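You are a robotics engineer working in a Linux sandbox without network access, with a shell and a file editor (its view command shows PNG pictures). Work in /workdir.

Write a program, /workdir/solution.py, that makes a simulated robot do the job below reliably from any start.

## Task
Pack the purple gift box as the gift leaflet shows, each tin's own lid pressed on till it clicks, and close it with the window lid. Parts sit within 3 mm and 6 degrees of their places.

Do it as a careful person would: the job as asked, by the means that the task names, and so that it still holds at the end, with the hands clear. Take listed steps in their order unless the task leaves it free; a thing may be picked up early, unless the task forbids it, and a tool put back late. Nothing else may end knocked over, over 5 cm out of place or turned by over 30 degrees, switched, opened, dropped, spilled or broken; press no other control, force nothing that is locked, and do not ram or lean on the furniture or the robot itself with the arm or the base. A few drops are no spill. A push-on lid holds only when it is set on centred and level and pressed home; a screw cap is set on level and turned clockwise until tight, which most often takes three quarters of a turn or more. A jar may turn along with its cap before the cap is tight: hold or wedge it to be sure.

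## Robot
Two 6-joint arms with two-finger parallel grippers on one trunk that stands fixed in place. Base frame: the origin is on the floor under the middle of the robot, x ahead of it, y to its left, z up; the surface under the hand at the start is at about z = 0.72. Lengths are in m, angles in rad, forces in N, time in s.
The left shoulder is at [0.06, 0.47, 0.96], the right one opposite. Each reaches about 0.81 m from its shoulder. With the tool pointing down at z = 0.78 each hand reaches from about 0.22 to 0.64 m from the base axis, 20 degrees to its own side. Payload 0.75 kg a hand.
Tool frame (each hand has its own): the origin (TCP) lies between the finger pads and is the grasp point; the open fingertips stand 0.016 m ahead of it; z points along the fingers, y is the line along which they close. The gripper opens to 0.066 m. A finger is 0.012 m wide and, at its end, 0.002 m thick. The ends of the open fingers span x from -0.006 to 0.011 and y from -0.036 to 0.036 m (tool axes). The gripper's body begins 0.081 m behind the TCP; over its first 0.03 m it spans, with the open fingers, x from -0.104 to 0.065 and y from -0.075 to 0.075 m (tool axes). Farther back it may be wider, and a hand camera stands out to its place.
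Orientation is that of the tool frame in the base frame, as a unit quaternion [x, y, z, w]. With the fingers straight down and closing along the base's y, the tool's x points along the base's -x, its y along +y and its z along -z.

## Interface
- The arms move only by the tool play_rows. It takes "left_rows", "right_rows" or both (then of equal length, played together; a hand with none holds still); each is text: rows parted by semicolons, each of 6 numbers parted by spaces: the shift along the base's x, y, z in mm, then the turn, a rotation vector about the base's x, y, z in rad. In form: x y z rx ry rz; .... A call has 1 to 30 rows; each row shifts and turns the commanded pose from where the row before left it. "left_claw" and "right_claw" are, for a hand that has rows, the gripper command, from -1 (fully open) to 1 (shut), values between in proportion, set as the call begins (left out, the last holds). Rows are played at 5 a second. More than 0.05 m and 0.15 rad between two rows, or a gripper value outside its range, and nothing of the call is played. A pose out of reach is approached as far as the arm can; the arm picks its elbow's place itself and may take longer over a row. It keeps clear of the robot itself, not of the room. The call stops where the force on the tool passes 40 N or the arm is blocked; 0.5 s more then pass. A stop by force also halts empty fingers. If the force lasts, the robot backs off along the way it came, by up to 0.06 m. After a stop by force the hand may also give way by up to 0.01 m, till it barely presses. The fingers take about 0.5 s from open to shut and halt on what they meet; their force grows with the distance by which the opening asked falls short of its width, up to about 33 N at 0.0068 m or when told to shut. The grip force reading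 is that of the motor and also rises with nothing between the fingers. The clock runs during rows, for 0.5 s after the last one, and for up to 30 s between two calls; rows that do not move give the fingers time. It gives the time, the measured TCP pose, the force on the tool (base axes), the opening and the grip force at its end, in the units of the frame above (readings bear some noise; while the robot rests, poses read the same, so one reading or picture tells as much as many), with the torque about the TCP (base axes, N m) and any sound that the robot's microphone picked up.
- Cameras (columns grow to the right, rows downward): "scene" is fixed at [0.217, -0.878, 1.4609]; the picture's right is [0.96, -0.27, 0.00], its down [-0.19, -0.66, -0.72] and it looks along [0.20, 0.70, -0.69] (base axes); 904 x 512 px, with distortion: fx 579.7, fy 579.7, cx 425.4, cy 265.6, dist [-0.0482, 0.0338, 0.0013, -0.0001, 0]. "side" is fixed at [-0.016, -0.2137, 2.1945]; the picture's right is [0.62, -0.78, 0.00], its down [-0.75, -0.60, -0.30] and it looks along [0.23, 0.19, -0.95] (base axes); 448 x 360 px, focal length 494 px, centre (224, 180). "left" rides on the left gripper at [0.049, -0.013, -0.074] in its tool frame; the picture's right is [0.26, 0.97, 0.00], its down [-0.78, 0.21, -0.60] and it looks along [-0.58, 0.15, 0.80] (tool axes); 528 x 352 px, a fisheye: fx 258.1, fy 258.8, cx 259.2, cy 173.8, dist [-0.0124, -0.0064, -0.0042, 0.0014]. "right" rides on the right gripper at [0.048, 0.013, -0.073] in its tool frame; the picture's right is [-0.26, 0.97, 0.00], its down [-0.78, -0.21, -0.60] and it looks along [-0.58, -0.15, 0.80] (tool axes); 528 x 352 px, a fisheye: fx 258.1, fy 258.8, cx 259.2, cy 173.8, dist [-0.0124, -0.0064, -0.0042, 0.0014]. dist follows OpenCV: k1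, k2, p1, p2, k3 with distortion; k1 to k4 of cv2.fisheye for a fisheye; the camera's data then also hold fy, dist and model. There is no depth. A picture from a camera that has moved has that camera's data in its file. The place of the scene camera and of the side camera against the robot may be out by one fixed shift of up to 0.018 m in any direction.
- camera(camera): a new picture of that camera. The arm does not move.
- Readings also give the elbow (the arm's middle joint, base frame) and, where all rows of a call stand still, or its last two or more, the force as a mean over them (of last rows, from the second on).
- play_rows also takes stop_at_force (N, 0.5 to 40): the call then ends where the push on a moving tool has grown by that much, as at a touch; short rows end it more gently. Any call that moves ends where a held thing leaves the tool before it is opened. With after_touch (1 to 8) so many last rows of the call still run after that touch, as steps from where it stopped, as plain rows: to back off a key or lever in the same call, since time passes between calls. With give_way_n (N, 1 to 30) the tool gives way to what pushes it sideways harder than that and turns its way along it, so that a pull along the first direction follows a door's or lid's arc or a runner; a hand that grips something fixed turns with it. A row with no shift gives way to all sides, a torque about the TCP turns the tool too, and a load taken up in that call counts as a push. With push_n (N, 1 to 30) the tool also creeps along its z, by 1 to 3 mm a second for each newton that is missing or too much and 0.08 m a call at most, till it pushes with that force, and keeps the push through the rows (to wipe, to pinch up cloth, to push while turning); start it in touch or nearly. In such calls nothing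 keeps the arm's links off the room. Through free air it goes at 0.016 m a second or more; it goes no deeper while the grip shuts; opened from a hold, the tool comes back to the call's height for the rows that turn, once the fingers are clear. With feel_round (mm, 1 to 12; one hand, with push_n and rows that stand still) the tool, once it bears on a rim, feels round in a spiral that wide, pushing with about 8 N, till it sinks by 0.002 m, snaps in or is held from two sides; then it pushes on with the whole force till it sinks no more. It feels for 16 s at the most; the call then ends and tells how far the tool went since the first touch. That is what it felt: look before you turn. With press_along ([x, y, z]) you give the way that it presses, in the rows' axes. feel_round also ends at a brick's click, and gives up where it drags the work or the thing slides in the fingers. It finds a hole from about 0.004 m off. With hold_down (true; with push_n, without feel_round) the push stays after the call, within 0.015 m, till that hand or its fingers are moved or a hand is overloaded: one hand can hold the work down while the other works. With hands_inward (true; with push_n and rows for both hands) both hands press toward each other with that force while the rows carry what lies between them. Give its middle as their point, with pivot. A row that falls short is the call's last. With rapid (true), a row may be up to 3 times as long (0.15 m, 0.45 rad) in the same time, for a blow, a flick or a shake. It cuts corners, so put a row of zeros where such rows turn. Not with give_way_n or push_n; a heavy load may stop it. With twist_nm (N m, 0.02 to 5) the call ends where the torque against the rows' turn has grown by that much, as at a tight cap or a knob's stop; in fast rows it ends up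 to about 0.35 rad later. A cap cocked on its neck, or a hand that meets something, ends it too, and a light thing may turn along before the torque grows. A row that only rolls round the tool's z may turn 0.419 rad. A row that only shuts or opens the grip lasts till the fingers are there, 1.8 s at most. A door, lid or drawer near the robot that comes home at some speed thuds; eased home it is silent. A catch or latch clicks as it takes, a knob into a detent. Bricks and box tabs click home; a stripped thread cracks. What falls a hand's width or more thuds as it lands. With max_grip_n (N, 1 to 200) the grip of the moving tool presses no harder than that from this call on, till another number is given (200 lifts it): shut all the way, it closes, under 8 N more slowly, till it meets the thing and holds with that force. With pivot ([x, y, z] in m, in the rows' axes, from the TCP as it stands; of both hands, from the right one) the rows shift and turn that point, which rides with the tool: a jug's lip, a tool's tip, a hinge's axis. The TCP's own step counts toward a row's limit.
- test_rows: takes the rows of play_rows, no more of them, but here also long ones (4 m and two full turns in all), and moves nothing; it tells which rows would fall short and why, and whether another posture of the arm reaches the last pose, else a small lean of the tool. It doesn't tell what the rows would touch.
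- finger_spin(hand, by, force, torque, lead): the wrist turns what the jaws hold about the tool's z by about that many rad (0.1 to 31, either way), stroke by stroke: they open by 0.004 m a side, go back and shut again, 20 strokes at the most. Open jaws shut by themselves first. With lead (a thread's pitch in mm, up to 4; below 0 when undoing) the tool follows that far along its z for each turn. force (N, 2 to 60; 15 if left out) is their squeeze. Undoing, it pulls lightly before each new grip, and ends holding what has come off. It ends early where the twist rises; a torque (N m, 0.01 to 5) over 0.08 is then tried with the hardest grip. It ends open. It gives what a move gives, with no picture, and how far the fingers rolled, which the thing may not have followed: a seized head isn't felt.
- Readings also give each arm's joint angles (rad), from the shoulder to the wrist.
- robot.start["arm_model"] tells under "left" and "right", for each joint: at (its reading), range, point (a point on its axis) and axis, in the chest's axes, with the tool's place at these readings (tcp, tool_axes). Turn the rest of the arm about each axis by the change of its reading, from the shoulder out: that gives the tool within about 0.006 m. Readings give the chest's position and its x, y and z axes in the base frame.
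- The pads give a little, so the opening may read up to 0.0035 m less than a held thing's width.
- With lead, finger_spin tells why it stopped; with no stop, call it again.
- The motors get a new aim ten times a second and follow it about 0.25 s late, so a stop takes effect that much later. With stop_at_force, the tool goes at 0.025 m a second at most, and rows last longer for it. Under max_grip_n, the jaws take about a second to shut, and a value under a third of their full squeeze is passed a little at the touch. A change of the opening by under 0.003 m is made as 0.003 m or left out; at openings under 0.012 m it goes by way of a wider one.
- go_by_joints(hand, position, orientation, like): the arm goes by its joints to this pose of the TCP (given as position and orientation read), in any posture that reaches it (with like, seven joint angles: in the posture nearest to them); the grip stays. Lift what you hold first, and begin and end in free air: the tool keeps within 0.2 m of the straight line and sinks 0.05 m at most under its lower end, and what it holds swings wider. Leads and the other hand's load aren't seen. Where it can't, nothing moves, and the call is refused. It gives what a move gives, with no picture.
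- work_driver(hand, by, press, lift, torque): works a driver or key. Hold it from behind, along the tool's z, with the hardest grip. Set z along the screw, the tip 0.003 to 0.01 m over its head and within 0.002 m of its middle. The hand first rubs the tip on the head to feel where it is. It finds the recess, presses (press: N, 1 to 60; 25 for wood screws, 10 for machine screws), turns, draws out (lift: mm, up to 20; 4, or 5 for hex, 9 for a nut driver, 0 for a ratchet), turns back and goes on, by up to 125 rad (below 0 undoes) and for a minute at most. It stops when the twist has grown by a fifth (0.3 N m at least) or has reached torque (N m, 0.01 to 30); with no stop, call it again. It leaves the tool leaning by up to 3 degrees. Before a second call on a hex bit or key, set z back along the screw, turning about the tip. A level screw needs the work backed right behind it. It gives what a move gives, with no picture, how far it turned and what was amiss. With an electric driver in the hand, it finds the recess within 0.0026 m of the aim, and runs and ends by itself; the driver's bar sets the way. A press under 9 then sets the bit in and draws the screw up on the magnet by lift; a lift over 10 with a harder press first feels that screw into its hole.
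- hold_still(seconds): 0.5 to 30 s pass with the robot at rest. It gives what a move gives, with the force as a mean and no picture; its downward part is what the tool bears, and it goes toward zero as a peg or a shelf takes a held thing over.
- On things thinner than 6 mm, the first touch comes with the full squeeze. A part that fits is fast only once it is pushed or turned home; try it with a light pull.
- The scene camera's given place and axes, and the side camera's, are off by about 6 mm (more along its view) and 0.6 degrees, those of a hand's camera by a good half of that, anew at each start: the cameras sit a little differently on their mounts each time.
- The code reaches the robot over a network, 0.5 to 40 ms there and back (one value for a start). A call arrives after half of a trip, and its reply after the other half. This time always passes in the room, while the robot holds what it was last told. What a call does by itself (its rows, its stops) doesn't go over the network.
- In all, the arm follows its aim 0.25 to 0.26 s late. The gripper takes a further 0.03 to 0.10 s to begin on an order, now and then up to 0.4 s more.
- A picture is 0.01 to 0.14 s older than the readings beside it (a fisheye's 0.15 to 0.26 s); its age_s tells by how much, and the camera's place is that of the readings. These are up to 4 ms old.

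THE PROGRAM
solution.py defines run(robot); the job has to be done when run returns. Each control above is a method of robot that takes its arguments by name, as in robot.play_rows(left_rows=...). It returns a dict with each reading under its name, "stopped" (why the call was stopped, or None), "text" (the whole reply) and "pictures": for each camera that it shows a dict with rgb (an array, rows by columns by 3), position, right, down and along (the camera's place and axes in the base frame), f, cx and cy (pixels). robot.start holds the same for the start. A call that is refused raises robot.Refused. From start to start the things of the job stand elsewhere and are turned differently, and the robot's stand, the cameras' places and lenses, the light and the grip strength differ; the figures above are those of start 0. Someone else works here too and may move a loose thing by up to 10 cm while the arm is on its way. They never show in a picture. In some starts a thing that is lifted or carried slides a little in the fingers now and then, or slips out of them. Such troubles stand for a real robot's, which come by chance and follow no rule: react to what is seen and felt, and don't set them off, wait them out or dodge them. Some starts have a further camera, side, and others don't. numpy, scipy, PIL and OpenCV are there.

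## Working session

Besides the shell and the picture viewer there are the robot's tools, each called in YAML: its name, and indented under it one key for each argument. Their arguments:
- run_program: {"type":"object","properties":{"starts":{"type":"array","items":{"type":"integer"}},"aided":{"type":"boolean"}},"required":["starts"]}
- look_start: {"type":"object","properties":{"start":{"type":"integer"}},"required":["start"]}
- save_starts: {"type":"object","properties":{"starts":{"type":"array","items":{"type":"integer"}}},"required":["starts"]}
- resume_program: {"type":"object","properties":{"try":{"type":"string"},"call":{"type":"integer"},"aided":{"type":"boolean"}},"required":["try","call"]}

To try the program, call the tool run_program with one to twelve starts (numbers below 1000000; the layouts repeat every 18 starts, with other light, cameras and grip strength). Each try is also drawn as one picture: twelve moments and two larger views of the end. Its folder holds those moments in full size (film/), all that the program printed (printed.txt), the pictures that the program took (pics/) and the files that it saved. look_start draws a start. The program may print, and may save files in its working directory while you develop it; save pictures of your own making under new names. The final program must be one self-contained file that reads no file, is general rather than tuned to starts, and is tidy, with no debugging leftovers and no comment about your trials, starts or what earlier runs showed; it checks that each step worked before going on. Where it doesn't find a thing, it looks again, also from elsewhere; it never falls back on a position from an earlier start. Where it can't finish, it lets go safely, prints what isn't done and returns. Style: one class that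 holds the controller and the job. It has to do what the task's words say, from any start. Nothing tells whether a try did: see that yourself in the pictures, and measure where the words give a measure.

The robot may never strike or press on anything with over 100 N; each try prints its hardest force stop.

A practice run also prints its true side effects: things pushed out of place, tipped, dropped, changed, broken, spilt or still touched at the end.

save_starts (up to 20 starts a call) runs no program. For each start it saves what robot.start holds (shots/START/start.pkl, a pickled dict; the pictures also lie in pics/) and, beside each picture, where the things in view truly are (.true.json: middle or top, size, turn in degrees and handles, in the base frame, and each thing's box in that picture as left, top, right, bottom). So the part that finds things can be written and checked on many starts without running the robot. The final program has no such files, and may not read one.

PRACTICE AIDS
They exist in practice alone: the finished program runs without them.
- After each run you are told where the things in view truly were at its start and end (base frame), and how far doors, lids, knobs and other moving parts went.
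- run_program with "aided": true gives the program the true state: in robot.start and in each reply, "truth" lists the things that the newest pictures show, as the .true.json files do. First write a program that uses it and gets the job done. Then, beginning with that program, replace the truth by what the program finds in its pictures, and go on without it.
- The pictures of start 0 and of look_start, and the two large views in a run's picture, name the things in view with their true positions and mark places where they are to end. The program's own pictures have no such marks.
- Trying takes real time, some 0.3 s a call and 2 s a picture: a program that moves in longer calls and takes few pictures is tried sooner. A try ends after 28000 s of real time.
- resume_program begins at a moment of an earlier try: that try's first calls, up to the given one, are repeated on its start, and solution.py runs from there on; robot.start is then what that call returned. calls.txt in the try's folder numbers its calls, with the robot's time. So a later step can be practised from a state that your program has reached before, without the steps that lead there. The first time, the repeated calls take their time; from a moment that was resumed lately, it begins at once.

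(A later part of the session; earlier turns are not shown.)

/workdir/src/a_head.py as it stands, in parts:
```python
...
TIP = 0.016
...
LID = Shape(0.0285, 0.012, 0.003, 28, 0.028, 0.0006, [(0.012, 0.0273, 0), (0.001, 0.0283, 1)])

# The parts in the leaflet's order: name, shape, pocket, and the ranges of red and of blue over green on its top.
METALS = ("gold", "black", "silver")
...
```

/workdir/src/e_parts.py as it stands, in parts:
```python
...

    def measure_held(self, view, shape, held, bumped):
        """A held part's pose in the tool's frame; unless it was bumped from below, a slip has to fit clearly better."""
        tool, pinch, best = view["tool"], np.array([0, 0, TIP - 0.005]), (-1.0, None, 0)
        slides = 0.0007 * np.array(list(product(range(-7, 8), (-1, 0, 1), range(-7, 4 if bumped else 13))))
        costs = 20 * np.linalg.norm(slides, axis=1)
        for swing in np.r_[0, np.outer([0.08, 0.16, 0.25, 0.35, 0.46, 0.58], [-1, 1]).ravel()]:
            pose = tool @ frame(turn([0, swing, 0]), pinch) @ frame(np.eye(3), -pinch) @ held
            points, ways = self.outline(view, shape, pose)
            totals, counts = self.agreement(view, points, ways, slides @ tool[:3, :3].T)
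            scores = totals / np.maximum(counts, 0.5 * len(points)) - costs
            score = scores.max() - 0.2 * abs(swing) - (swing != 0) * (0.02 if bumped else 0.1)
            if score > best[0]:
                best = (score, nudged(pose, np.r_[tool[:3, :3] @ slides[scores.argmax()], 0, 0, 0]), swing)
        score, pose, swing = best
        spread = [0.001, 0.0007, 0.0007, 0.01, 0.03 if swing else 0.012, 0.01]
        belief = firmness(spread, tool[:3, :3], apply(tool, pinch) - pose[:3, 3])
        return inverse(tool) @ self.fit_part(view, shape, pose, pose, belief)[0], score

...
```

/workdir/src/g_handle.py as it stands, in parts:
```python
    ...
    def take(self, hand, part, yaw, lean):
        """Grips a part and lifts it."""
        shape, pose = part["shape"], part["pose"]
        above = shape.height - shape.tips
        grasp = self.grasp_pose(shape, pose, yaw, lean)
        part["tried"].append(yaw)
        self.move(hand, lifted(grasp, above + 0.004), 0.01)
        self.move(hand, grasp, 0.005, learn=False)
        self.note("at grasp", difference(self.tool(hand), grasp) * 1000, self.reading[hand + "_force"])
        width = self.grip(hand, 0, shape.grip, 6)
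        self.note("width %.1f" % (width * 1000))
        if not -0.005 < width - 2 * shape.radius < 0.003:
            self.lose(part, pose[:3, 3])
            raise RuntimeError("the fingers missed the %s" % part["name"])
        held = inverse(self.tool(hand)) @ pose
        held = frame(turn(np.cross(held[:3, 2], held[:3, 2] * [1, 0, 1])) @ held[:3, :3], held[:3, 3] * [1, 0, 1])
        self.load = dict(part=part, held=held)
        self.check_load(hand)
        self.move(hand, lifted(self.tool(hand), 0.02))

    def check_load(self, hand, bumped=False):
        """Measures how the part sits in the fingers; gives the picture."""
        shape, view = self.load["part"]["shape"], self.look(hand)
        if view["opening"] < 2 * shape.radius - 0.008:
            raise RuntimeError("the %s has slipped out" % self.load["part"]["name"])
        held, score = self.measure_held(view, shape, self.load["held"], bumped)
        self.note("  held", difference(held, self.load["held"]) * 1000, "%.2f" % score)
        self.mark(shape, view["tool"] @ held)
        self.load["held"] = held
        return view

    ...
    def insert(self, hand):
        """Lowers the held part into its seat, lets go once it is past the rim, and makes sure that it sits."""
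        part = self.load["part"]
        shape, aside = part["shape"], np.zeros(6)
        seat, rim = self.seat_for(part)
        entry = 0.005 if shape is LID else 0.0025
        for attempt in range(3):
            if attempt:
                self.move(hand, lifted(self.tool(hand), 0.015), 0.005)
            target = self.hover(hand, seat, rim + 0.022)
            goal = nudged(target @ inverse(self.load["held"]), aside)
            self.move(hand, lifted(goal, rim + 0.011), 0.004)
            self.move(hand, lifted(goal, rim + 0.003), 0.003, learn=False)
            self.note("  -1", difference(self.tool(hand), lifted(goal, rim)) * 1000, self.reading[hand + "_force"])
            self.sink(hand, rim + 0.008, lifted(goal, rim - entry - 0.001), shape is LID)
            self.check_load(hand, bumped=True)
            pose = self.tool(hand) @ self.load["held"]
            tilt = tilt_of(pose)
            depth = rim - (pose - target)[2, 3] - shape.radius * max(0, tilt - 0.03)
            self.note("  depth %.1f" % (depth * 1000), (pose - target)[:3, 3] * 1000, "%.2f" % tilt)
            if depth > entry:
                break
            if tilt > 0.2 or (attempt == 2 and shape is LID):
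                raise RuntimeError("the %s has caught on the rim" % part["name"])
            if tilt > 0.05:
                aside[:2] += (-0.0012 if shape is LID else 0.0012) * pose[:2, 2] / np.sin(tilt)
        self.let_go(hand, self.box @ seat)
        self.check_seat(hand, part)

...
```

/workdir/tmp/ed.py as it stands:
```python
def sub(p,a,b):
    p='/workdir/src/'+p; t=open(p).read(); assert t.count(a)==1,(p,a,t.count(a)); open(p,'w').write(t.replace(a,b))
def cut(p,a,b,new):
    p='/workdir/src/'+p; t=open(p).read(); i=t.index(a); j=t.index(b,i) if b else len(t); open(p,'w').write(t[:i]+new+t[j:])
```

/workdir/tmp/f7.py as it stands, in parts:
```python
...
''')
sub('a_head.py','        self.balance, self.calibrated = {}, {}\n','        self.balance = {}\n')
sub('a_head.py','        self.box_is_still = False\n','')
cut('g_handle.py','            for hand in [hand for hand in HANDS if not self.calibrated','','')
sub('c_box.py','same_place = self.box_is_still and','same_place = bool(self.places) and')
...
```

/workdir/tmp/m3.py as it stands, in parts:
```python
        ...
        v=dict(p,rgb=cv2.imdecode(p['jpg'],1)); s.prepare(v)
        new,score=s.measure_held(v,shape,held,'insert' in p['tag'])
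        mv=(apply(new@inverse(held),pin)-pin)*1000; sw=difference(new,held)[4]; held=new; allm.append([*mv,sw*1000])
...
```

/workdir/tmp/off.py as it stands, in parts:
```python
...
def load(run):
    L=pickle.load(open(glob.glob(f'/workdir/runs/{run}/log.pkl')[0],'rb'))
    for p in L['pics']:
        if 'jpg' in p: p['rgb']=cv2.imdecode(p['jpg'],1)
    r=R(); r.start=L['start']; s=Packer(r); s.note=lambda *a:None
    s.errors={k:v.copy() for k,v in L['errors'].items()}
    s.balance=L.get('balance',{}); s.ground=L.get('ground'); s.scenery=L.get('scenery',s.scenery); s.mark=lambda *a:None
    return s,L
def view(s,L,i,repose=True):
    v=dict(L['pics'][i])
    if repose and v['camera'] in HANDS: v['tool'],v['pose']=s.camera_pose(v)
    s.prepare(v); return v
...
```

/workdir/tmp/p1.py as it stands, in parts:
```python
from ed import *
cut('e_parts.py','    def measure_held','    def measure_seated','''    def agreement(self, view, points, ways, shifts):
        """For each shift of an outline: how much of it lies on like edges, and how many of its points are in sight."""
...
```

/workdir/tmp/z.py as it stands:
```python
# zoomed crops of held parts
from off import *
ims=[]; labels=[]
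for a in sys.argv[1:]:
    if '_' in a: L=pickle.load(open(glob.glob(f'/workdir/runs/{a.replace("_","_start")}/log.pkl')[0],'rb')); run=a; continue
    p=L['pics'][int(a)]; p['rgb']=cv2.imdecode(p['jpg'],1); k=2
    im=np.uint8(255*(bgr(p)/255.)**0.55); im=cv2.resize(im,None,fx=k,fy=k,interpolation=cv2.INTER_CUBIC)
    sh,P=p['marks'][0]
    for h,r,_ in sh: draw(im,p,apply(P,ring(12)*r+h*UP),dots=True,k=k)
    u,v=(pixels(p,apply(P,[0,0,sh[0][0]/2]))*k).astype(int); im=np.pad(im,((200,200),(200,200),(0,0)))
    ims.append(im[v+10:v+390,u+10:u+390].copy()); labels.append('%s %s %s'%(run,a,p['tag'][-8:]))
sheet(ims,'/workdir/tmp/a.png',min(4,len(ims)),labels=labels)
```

```bash
cd /workdir/tmp && echo OLD; grep -v lid m3_old.txt | grep "[0-9][his](" | cut -c1-150; echo NEW; grep -v lid m3_new.txt | grep "[0-9][his](" | cut -c1-150; echo; grep -c "t(" m3_old.txt m3_new.txt
```

```text
OLD
019 19 pink melt  94t(-0.02 -1.8 0.2 0.8|0.60) 95s(-0.00 5.3 0.6 -5.9|0.63)
019 19 pink melt  99i(0.08 0.7 -0.4 -0.6|0.45)
020 29 red cup  43t(-0.01 0.3 2.5 0.5|0.64) 45i(-0.13 0.3 0.1 -0.4|0.58)
020 29 red cup  51i(-0.06 -0.4 -0.2 -0.1|0.55)
020 34 red cup  36t(-0.01 -1.9 -0.5 0.9|0.63) 40i(-0.11 -0.3 -0.2 -0.6|0.56)
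020 34 red cup  61i(-0.08 0.7 -0.4 -1.1|0.63) 63i(0.06 0.0 -0.1 -0.3|0.70) 65i(-0.09 0.3 0.1 -0.6|0.65)
020 34 red cup  75i(-0.14 -0.1 -0.1 -0.2|0.57)
020 34 red cup  85i(-0.15 0.5 0.0 -0.3|0.64)
020 40 refill  84i(-0.08 -0.4 0.5 -0.1|0.58)
020 43 red cup  40i(-0.10 0.2 -0.2 -0.5|0.66)
020 43 red cup  53t(-0.02 -3.5 0.3 1.3|0.65) 55i(-0.06 0.2 0.3 -0.2|0.53)
020 43 orange melt  145s(0.01 3.7 0.1 -5.6|0.59)
021 27 gold tin  117h(0.02 0.0 -0.2 5.0|0.57)
021 47 red cup  44t(0.00 0.0 -4.7 0.8|0.57) 46i(0.05 -1.1 0.0 0.3|0.61)
021 47 red cup  64t(0.01 -0.4 -3.5 0.3|0.46) 65s(-0.01 -1.0 -1.9 0.2|0.68)
021 61 refill  61t(0.00 -4.7 -0.6 2.7|0.65) 62h(-0.03 2.4 -0.9 -1.8|0.57)
022 31 green melt  108i(0.07 -0.1 -0.2 -0.1|0.55)
022 33 green melt  109i(0.08 0.1 -0.6 -0.3|0.59)
022 35 red cup  66i(0.01 1.7 -1.0 -3.7|0.70)
022 35 pink melt  104i(0.08 0.4 0.1 0.3|0.56)
022 35 orange melt  116i(0.00 -2.0 -0.0 0.8|0.58)
022 42 red cup  67i(-0.00 1.0 -0.2 -2.6|0.64)
022 42 orange melt  122t(0.01 -5.0 -0.4 1.5|0.51) 124i(-0.11 0.4 0.1 0.1|0.68) 126i(0.05 -0.7 0.2 -0.5|0.66)
022 42 blue tube  131h(0.00 0.6 0.9 3.0|0.65)
022 42 black tin  150t(-0.00 -2.8 -0.5 -0.6|0.45) 151h(-0.01 -1.7 2.0 -0.5|0.44) 152h(0.00 1.2 -2.3 -0.3|0.41) 153i(-0.23 0.6 -0.2 -0.2|0.48)
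022 44 blue tube  125h(0.08 3.9 0.5 -0.2|0.38) 128i(0.07 -1.3 0.1 -0.1|0.42)
022 44 silver tin  147h(0.00 -1.2 0.4 2.4|0.51)
022 46 refill  78i(-0.24 0.5 -0.0 -0.4|0.67)
022 46 refill  96i(0.08 -0.2 0.1 -0.5|0.59)
022 48 refill  90i(-0.19 -0.0 -0.3 0.3|0.63)
022 48 silver tin  141h(0.01 1.0 1.7 -0.1|0.64) 142h(-0.01 -0.6 -2.1 -0.2|0.62)
022 79 red cup  50i(-0.08 -0.2 0.3 0.4|0.66)
022 79 red cup  55s(0.00 0.6 0.4 1.7|0.68)
NEW
019 19 pink melt  99i(0.09 1.0 -0.2 -1.2|0.43)
020 29 red cup  43t(-0.00 0.2 2.3 1.0|0.46) 45i(-0.14 0.4 0.1 -0.6|0.58)
020 29 red cup  51i(-0.06 -0.2 -0.2 -0.3|0.55)
020 34 red cup  36t(-0.01 -1.8 -0.5 0.6|0.61) 40i(-0.10 -0.1 -0.2 -1.1|0.54)
020 34 red cup  61i(-0.08 0.7 -0.4 -1.1|0.60) 63i(0.06 0.0 -0.1 -0.3|0.70) 65i(-0.09 0.3 0.1 -0.6|0.65)
020 34 red cup  75i(-0.14 -0.1 -0.1 -0.3|0.56)
020 34 red cup  85i(-0.15 0.6 0.0 -0.5|0.61)
020 40 refill  84i(-0.07 -0.0 0.5 -0.7|0.55)
020 43 red cup  40i(-0.10 0.1 -0.2 -0.4|0.66)
020 43 red cup  53t(-0.02 -3.3 0.3 0.6|0.62) 55i(-0.06 -0.3 -0.1 1.1|0.53)
020 43 refill  79t(0.01 1.4 1.5 -2.3|0.38) 80s(-0.02 -1.5 1.3 2.2|0.52)
021 27 gold tin  117h(0.02 0.1 -0.1 4.8|0.56)
021 38 refill  86i(-0.06 -0.9 0.8 1.2|0.58)
021 47 red cup  44t(-0.00 0.2 -2.1 0.9|0.30) 46i(0.01 -2.3 -1.3 2.2|0.57)
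021 47 red cup  58t(-0.00 -0.9 -2.4 0.8|0.37) 59h(-0.01 -1.0 -2.0 0.9|0.57)
021 47 refill  90i(-0.23 -3.6 -0.2 -1.1|0.39)
021 61 silver tin  123t(-0.01 -1.9 -0.4 -0.2|0.55) 125h(0.01 0.8 0.2 -2.7|0.62)
022 31 green melt  108i(0.07 -0.0 -0.2 -0.3|0.53)
022 33 refill  90i(0.10 -1.0 0.4 1.0|0.47)
022 33 green melt  109i(0.08 0.4 -0.1 -1.3|0.56)
022 35 pink melt  104i(0.08 0.6 0.2 -0.3|0.53)
022 35 orange melt  116i(0.00 -1.8 0.1 0.3|0.57)
022 42 refill  98h(-0.00 0.0 0.3 1.8|0.50)
022 42 orange melt  122t(0.01 -4.6 -0.3 0.9|0.55) 124i(-0.11 0.1 0.1 0.4|0.66) 126i(0.06 -0.5 0.2 -0.9|0.62)
022 42 blue tube  131h(0.00 0.6 0.9 3.2|0.63)
022 42 black tin  150t(-0.01 -0.8 -0.7 -2.8|0.41) 153i(-0.16 -0.5 -0.1 -0.9|0.49)
022 44 green melt  109i(-0.01 -1.4 -0.0 2.1|0.60)
022 44 blue tube  125h(-0.01 0.4 0.3 2.6|0.30) 126i(0.18 0.6 -0.6 -0.4|0.34) 127h(0.00 5.0 0.5 -4.9|0.26) 128i(-0.02 -4.1 0.2 1.9|0.37)
022 46 refill  78i(-0.24 0.2 0.1 0.5|0.62)
022 46 refill  96i(0.08 -0.0 0.1 -0.8|0.57)
022 46 silver tin  141h(0.00 -0.0 0.8 1.8|0.62)
022 48 refill  90i(-0.19 -0.1 -0.2 0.5|0.61)
022 79 red cup  50i(-0.09 -0.0 0.2 -0.2|0.65)
022 79 red cup  55s(-0.00 0.5 0.4 2.0|0.65)

m3_old.txt:50
m3_new.txt:47
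```

```bash
cd /workdir/tmp && python3 z.py 021_47 44 89 90 022_33 90 022_44 124 125 126 127 022_42 150 151 152 153
```

```text
(no output)
```

View /workdir/tmp/a.png

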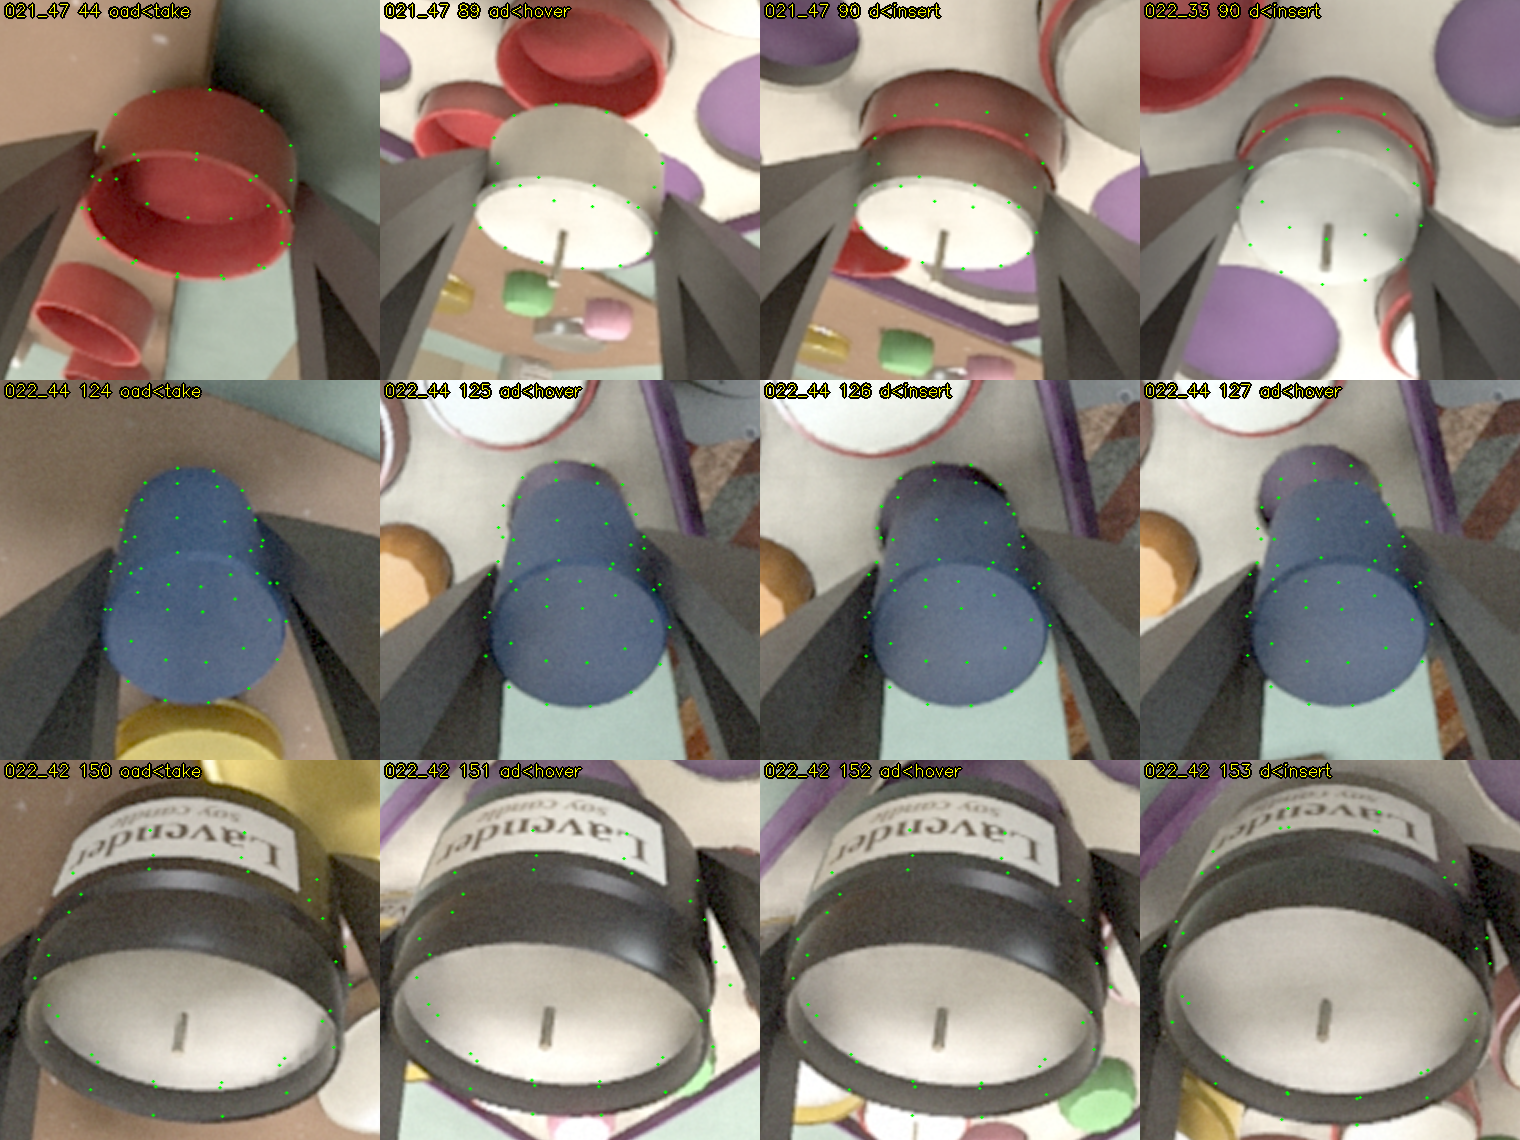

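```bash
cd /workdir/tmp && cat > p2.py <<'E'
from ed import *
cut('e_parts.py','    def measure_held','        for swing in np.r_[0, np.outer','''    def measure_held(self, view, shape, held, stage):
        """A held part's pose in the tool's frame: a slip has to fit better by as much as it is unlikely at this stage."""
        tool, pinch, best = view["tool"], np.array([0, 0, TIP - 0.005]), (-1.0, None, 0)
        slides = 0.0007 * np.array(list(product(*stage.slides)))
        costs = stage.slide_cost * np.linalg.norm(slides * [1, 1, stage.sink_cost], axis=1)
        if stage is LOWERED and shape is not LID:
            shape = shape._replace(edges=[edge for edge in shape.edges if edge[0] > 0.005])
''')
sub('e_parts.py','(swing != 0) * (0.02 if bumped else 0.1)','(swing != 0) * stage.swing_cost')
sub('a_head.py','''# The parts in the leaflet''','''# How a held part may lie off its last known pose: the slides to try along the tool's axes (in steps of 0.7 mm),
# what a metre of sliding costs, how much more along z, and what any swing between the fingers costs.
Stage = namedtuple("Stage", "slides slide_cost sink_cost swing_cost")
GRIPPED = Stage((range(-8, 9), range(-7, 8), range(-2, 3)), 6, 4, 0.1)
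CARRIED = Stage((range(-7, 8), range(-1, 2), range(-4, 13)), 20, 1, 0.1)
LOWERED = Stage((range(-7, 8), range(-1, 2), range(-7, 3)), 20, 1, 0.02)

# The parts in the leaflet''')
sub('g_handle.py','def check_load(self, hand, bumped=False):','def check_load(self, hand, stage=CARRIED):')
sub('g_handle.py','self.load["held"], bumped)','self.load["held"], stage)')
sub('g_handle.py','self.check_load(hand, bumped=True)','self.check_load(hand, LOWERED)')
sub('g_handle.py','''held=held)
        self.check_load(hand)''','''held=held)
        self.check_load(hand, GRIPPED)''')
E
python3 p2.py; sed -i "s/'insert' in p\['tag'\])/LOWERED if 'insert' in p['tag'] else GRIPPED if 'take' in p['tag'] else CARRIED)/" m3.py; time python3 m3.py > m3_new.txt; grep "[0-9][his](" m3_new.txt | cut -c1-150; tail -n1 m3_new.txt
```

```text
019 19 orange melt  114i(0.05 -0.1 0.3 -0.2|0.58)
019 19 gold lid  147i(-0.26 -1.1 0.6 -0.7|0.71)
020 29 red cup  43t(-0.01 0.1 2.4 1.0|0.60) 45i(-0.14 0.2 0.1 -0.3|0.64)
020 29 red cup  51i(-0.07 -0.5 -0.2 0.1|0.61)
020 34 red cup  36t(-0.01 -1.8 -0.5 0.6|0.64) 40i(-0.11 -0.2 -0.2 -1.0|0.59)
020 34 red cup  61i(-0.09 0.4 -0.4 -0.6|0.66) 63i(0.07 0.0 -0.3 -0.1|0.69) 65i(-0.08 0.5 0.2 -0.5|0.68)
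020 34 red cup  75i(-0.09 1.0 -0.7 -1.5|0.62)
020 34 red cup  85i(-0.15 0.4 0.0 -0.1|0.63)
020 34 blue tube  163i(0.06 2.8 -0.0 -2.6|0.47)
020 40 refill  84i(-0.08 -0.1 0.5 -0.7|0.58)
020 43 red cup  40i(-0.10 0.1 -0.2 -0.3|0.66)
020 43 red cup  53t(-0.02 -3.3 0.3 0.6|0.66) 55i(-0.01 1.9 0.6 -2.6|0.63)
020 43 black lid  190i(0.16 -0.4 -0.4 0.1|0.57) 192i(0.07 -0.8 -0.2 0.4|0.49) 195i(0.25 -1.0 0.5 1.1|0.56)
021 27 red cup  64i(-0.01 0.0 -0.0 -1.9|0.65)
021 27 gold tin  117h(0.02 0.1 -0.1 4.8|0.56)
021 47 red cup  44t(0.01 0.0 -4.8 0.8|0.58) 46i(0.06 -0.8 -0.1 -0.1|0.65)
021 47 refill  76t(0.00 -0.8 -4.7 0.5|0.64) 77h(0.03 -0.1 -0.6 1.7|0.57)
021 47 blue tube  129i(0.02 3.2 0.8 -3.3|0.33)
021 47 gold lid  156i(0.06 0.2 -0.1 -0.6|0.60)
021 47 black lid  163s(0.00 1.7 0.1 -2.0|0.62)
021 61 refill  75i(-0.01 1.4 -0.6 -2.3|0.68)
021 61 pink melt  86h(0.00 1.0 0.1 -1.9|0.58)
021 61 silver tin  123t(-0.01 -1.9 -0.4 -0.2|0.56) 125h(0.01 0.8 0.2 -2.7|0.62)
022 33 refill  90i(0.11 -0.8 0.4 0.8|0.52)
022 42 refill  98h(-0.00 0.1 0.3 1.7|0.50)
022 42 green melt  118i(0.06 -0.1 -0.3 -0.3|0.51)
022 42 orange melt  122t(0.01 -4.6 -0.3 0.9|0.61) 124i(-0.10 0.6 0.1 -0.2|0.71) 126i(0.06 -0.2 0.3 -1.3|0.69)
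022 42 blue tube  131h(0.00 0.6 0.9 3.2|0.63)
022 42 black tin  153i(-0.15 -0.3 0.6 -1.3|0.50)
022 44 blue tube  125h(-0.01 0.4 0.3 2.6|0.30) 126i(0.06 -0.8 -0.1 0.6|0.34) 128i(0.10 2.8 0.3 -5.1|0.38)
022 44 gold lid  155i(0.11 -0.0 0.1 -0.3|0.65)
022 44 black lid  161s(-0.00 2.2 0.2 -1.3|0.65)
022 46 refill  78i(-0.15 1.2 -0.6 -1.9|0.64)
022 46 refill  96i(0.08 -0.2 0.1 -0.6|0.70)
022 46 silver tin  141h(0.00 -0.0 0.8 1.8|0.62)
022 46 black lid  158h(-0.00 0.3 -0.1 -1.8|0.66)
022 48 refill  90i(-0.16 0.1 -0.3 -0.0|0.68)
022 79 red cup  50i(-0.10 -0.2 0.1 0.1|0.65)
022 79 red cup  55s(-0.00 0.6 0.4 1.9|0.65)
022 79 black lid  182s(-0.01 0.5 -0.2 -1.8|0.45)
022 79 black lid  207i(-0.01 1.8 0.3 -0.5|0.49)
1178 [[0.23, 0.19, 0.33, 5.09], [0.88, 0.59, 0.97, 13.89]]
real	1m56.940s
user	1m58.275s
sys	0m1.277s
```

```bash
cd /workdir/tmp && cat > p3.py <<'E'
from ed import *
cut('a_head.py','# How a held part may lie','# The parts in the leaflet','''# How a held part may lie off its last known pose: how far aside, down and up (in steps of 0.7 mm),
# and how much better the picture has to fit for a metre aside and for any swing between the fingers.
Stage = namedtuple("Stage", "aside down up slide_cost swing_cost")
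GRIPPED, CARRIED, LOWERED = Stage(8, 2, 2, 6, 0.1), Stage(2, 13, 1, 20, 0.1), Stage(2, 1, 7, 20, 0.02)

''')
cut('e_parts.py','        slides = 0.0007','        if stage is LOWERED','''        aside = range(-stage.aside, stage.aside + 1)
        slides = 0.0007 * np.array(list(product(aside, aside, range(-stage.down, stage.up + 1))))
        costs = np.linalg.norm(slides * [stage.slide_cost, stage.slide_cost, 20], axis=1)
''')
sub('e_parts.py','slides @ tool[:3, :3].T)','slides)')
sub('e_parts.py','np.r_[tool[:3, :3] @ slides[scores.argmax()], 0, 0, 0]','np.r_[slides[scores.argmax()], 0, 0, 0]')
E
python3 p3.py; time python3 m3.py > m3_new.txt; grep "[0-9][his](" m3_new.txt | cut -c1-150; tail -n1 m3_new.txt
```

```text
019 19 orange melt  114i(0.05 -0.1 0.3 -0.2|0.58)
019 19 gold lid  147i(-0.26 -0.8 0.5 -0.9|0.72)
020 29 red cup  43t(-0.01 -0.0 2.4 1.3|0.59) 45i(-0.14 0.2 0.1 -0.2|0.63)
020 29 red cup  51i(-0.06 -0.2 -0.2 -0.4|0.61)
020 34 red cup  36t(-0.01 -1.9 -0.5 0.8|0.65) 38i(-0.01 0.9 0.2 -2.0|0.65) 40i(-0.09 -0.4 -0.3 -0.0|0.60)
020 34 red cup  61i(-0.09 0.5 -0.4 -0.8|0.67) 63i(0.07 0.0 -0.3 -0.2|0.69) 65i(-0.08 0.5 0.2 -0.5|0.68)
020 34 red cup  75i(-0.11 1.0 -0.3 -2.1|0.63)
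020 34 red cup  85i(-0.15 0.5 0.0 -0.2|0.63)
020 34 refill  131t(-0.01 -2.5 0.1 3.2|0.58) 133i(-0.01 1.0 -0.4 -1.8|0.74)
020 34 blue tube  163i(0.06 2.8 0.0 -2.6|0.45)
020 34 black lid  195t(-0.01 -1.8 0.1 -0.7|0.56) 197i(0.06 0.0 -0.5 0.3|0.50)
020 40 refill  84i(-0.09 -0.4 0.6 -0.2|0.59)
020 43 red cup  40i(-0.09 0.4 -0.1 -0.7|0.67)
020 43 red cup  53t(-0.02 -3.6 0.4 1.6|0.65) 55i(-0.06 -0.2 0.1 0.7|0.61)
020 43 black lid  190i(0.16 -0.3 -0.4 -0.2|0.58) 192i(0.07 -0.7 0.9 0.2|0.47) 195i(0.26 -0.7 0.9 0.7|0.56)
021 27 blue tube  112i(-0.07 -0.0 0.1 -0.8|0.44)
021 27 gold tin  117h(0.02 0.2 -0.1 4.8|0.56)
021 47 red cup  44t(0.01 -0.0 -4.8 0.9|0.58) 46i(0.06 -0.5 -0.2 -0.7|0.65)
021 47 blue tube  129i(-0.01 1.7 0.8 -2.0|0.30)
021 47 gold lid  154t(0.01 -1.0 0.0 -1.7|0.66) 156i(0.06 -0.0 -0.2 -0.1|0.60)
021 61 refill  75i(-0.01 1.3 -0.5 -2.0|0.67)
022 33 refill  90i(0.11 -0.9 0.4 0.8|0.53)
022 35 orange melt  116i(0.00 -1.8 0.1 0.4|0.58)
022 42 red cup  67i(-0.00 0.7 0.0 -2.2|0.60)
022 42 orange melt  122t(0.01 -4.8 -0.3 1.2|0.61) 124i(-0.10 0.6 0.1 -0.2|0.71)
022 42 blue tube  131h(-0.00 -0.3 -0.3 4.1|0.61)
022 42 black tin  153i(-0.15 -0.2 0.1 -1.1|0.51)
022 44 blue tube  125h(-0.01 0.4 0.3 2.6|0.30) 126i(0.06 -0.8 -0.1 0.5|0.34) 128i(0.09 2.1 -0.1 -4.4|0.34)
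022 44 gold lid  155i(0.11 -0.0 0.1 -0.2|0.65)
022 44 black lid  161s(0.02 2.2 0.2 0.0|0.60)
022 46 refill  78i(-0.16 1.1 -0.5 -1.6|0.63)
022 46 refill  96i(0.08 -0.2 0.1 -0.6|0.70)
022 48 refill  90i(-0.16 0.2 -0.3 -0.1|0.67)
022 48 blue tube  122i(0.06 2.3 0.6 -2.1|0.47)
022 79 red cup  50i(-0.10 -0.2 0.0 0.2|0.65)
022 79 red cup  55s(-0.00 0.6 0.4 1.9|0.65)
022 79 black lid  207i(-0.07 1.7 0.3 0.7|0.48)
1178 [[0.24, 0.2, 0.32, 5.2], [0.89, 0.57, 1.0, 14.71]]
real	1m39.319s
user	1m39.905s
sys	0m1.634s
```

```bash
cd /workdir/tmp && python3 z.py 020_34 161 162 163 021_47 127 128 129 022_48 120 121 122 022_31 119 120 121
```

```text
Traceback (most recent call last):
  File "/workdir/tmp/z.py", line 8, in <module>
    sh,P=p['marks'][0]
         ~^^^^^^^^^
KeyError: 'marks'
```

View /workdir/tmp/a.png

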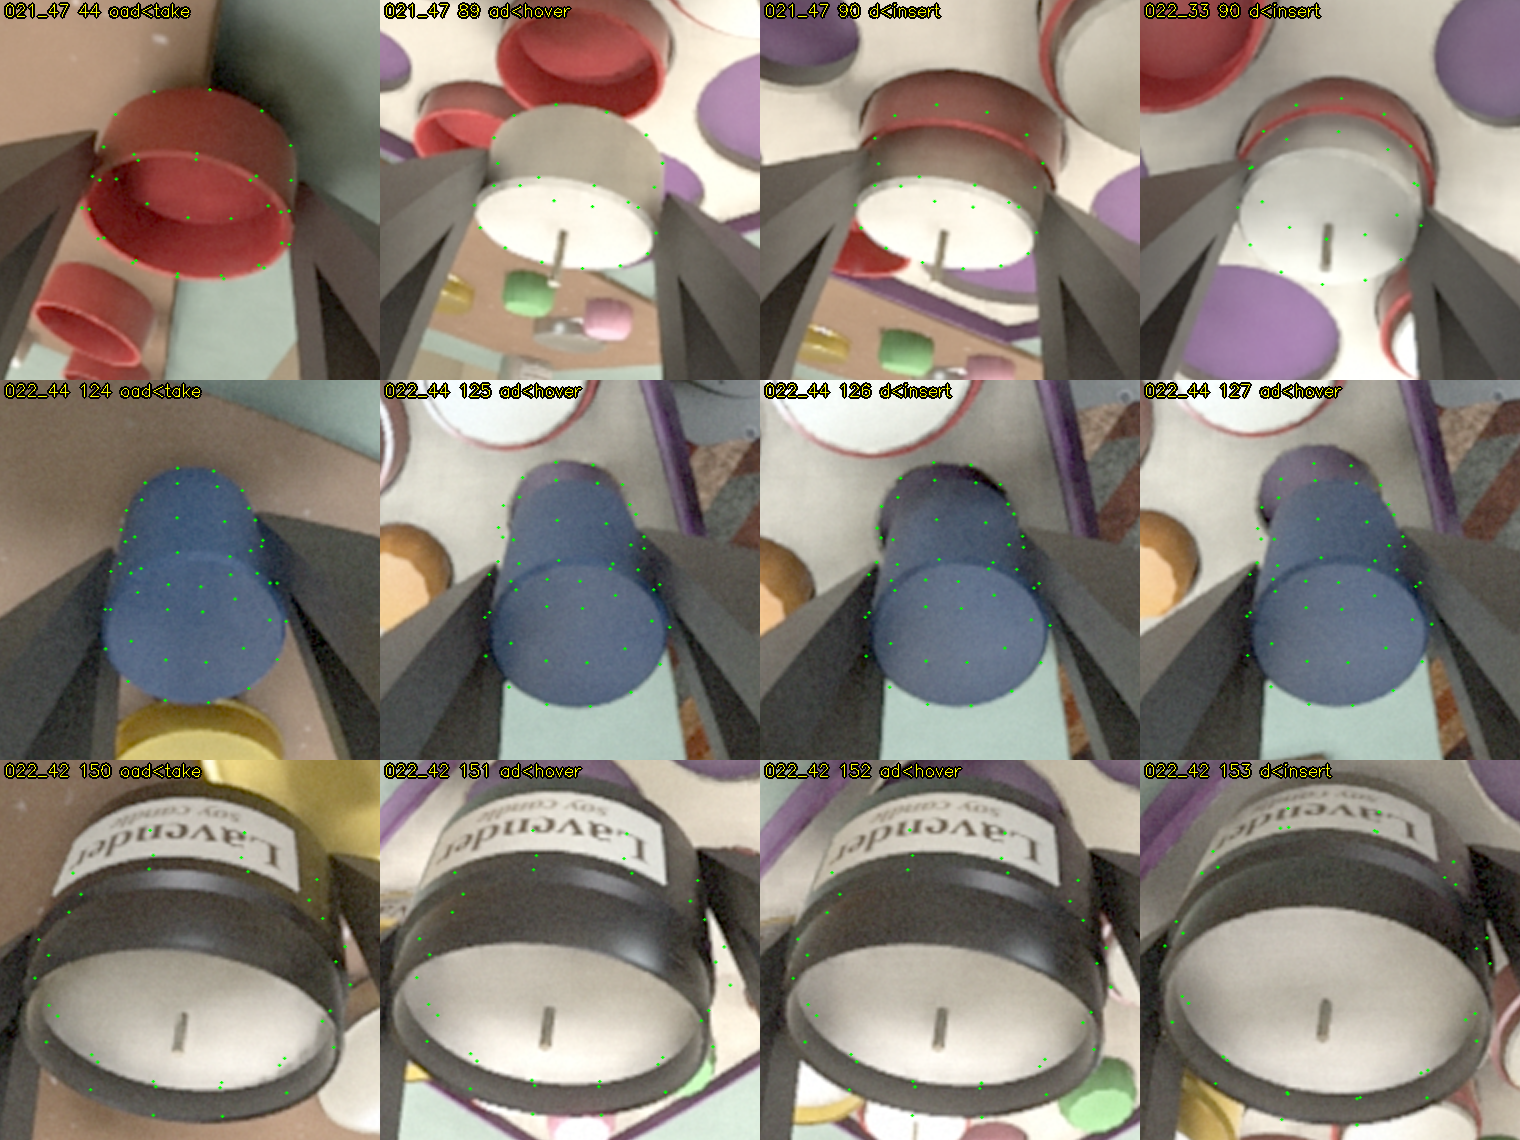

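```bash
cd /workdir/tmp && grep -A8 "plan blue" ../runs/022_start31/log.txt | grep "pic\|seen\|held" | head -5; python3 z.py 020_34 160 161 163 021_47 127 128 129 022_48 120 121 122 022_31 118 117 116 2>&1 | tail -1; grep -A6 "plan blue" ../runs/020_start34/log.txt | grep pic
```

```text
[616] pic 117 right approach<pack
[616] seen [ 0.9 -1.8 -0.1 -0.8 -0.  -0. ] foot -0.1 tilt 0.00 score 0.31
[622] pic 118 right check_load<take
[622]   held [ 10.3  -0.3  -5.   -4.2 259.2   0.9] 0.22
[634] pic 119 right check_load<hover
[1058] pic 160 right approach<pack
[1064] pic 161 right check_load<take
```

```bash
cd /workdir/tmp && python3 z.py 020_34 160 161 163 021_47 127 128 129 022_48 120 121 122 022_31 117 118 119 2>&1 | tail -1
```

```text
(no output)
```

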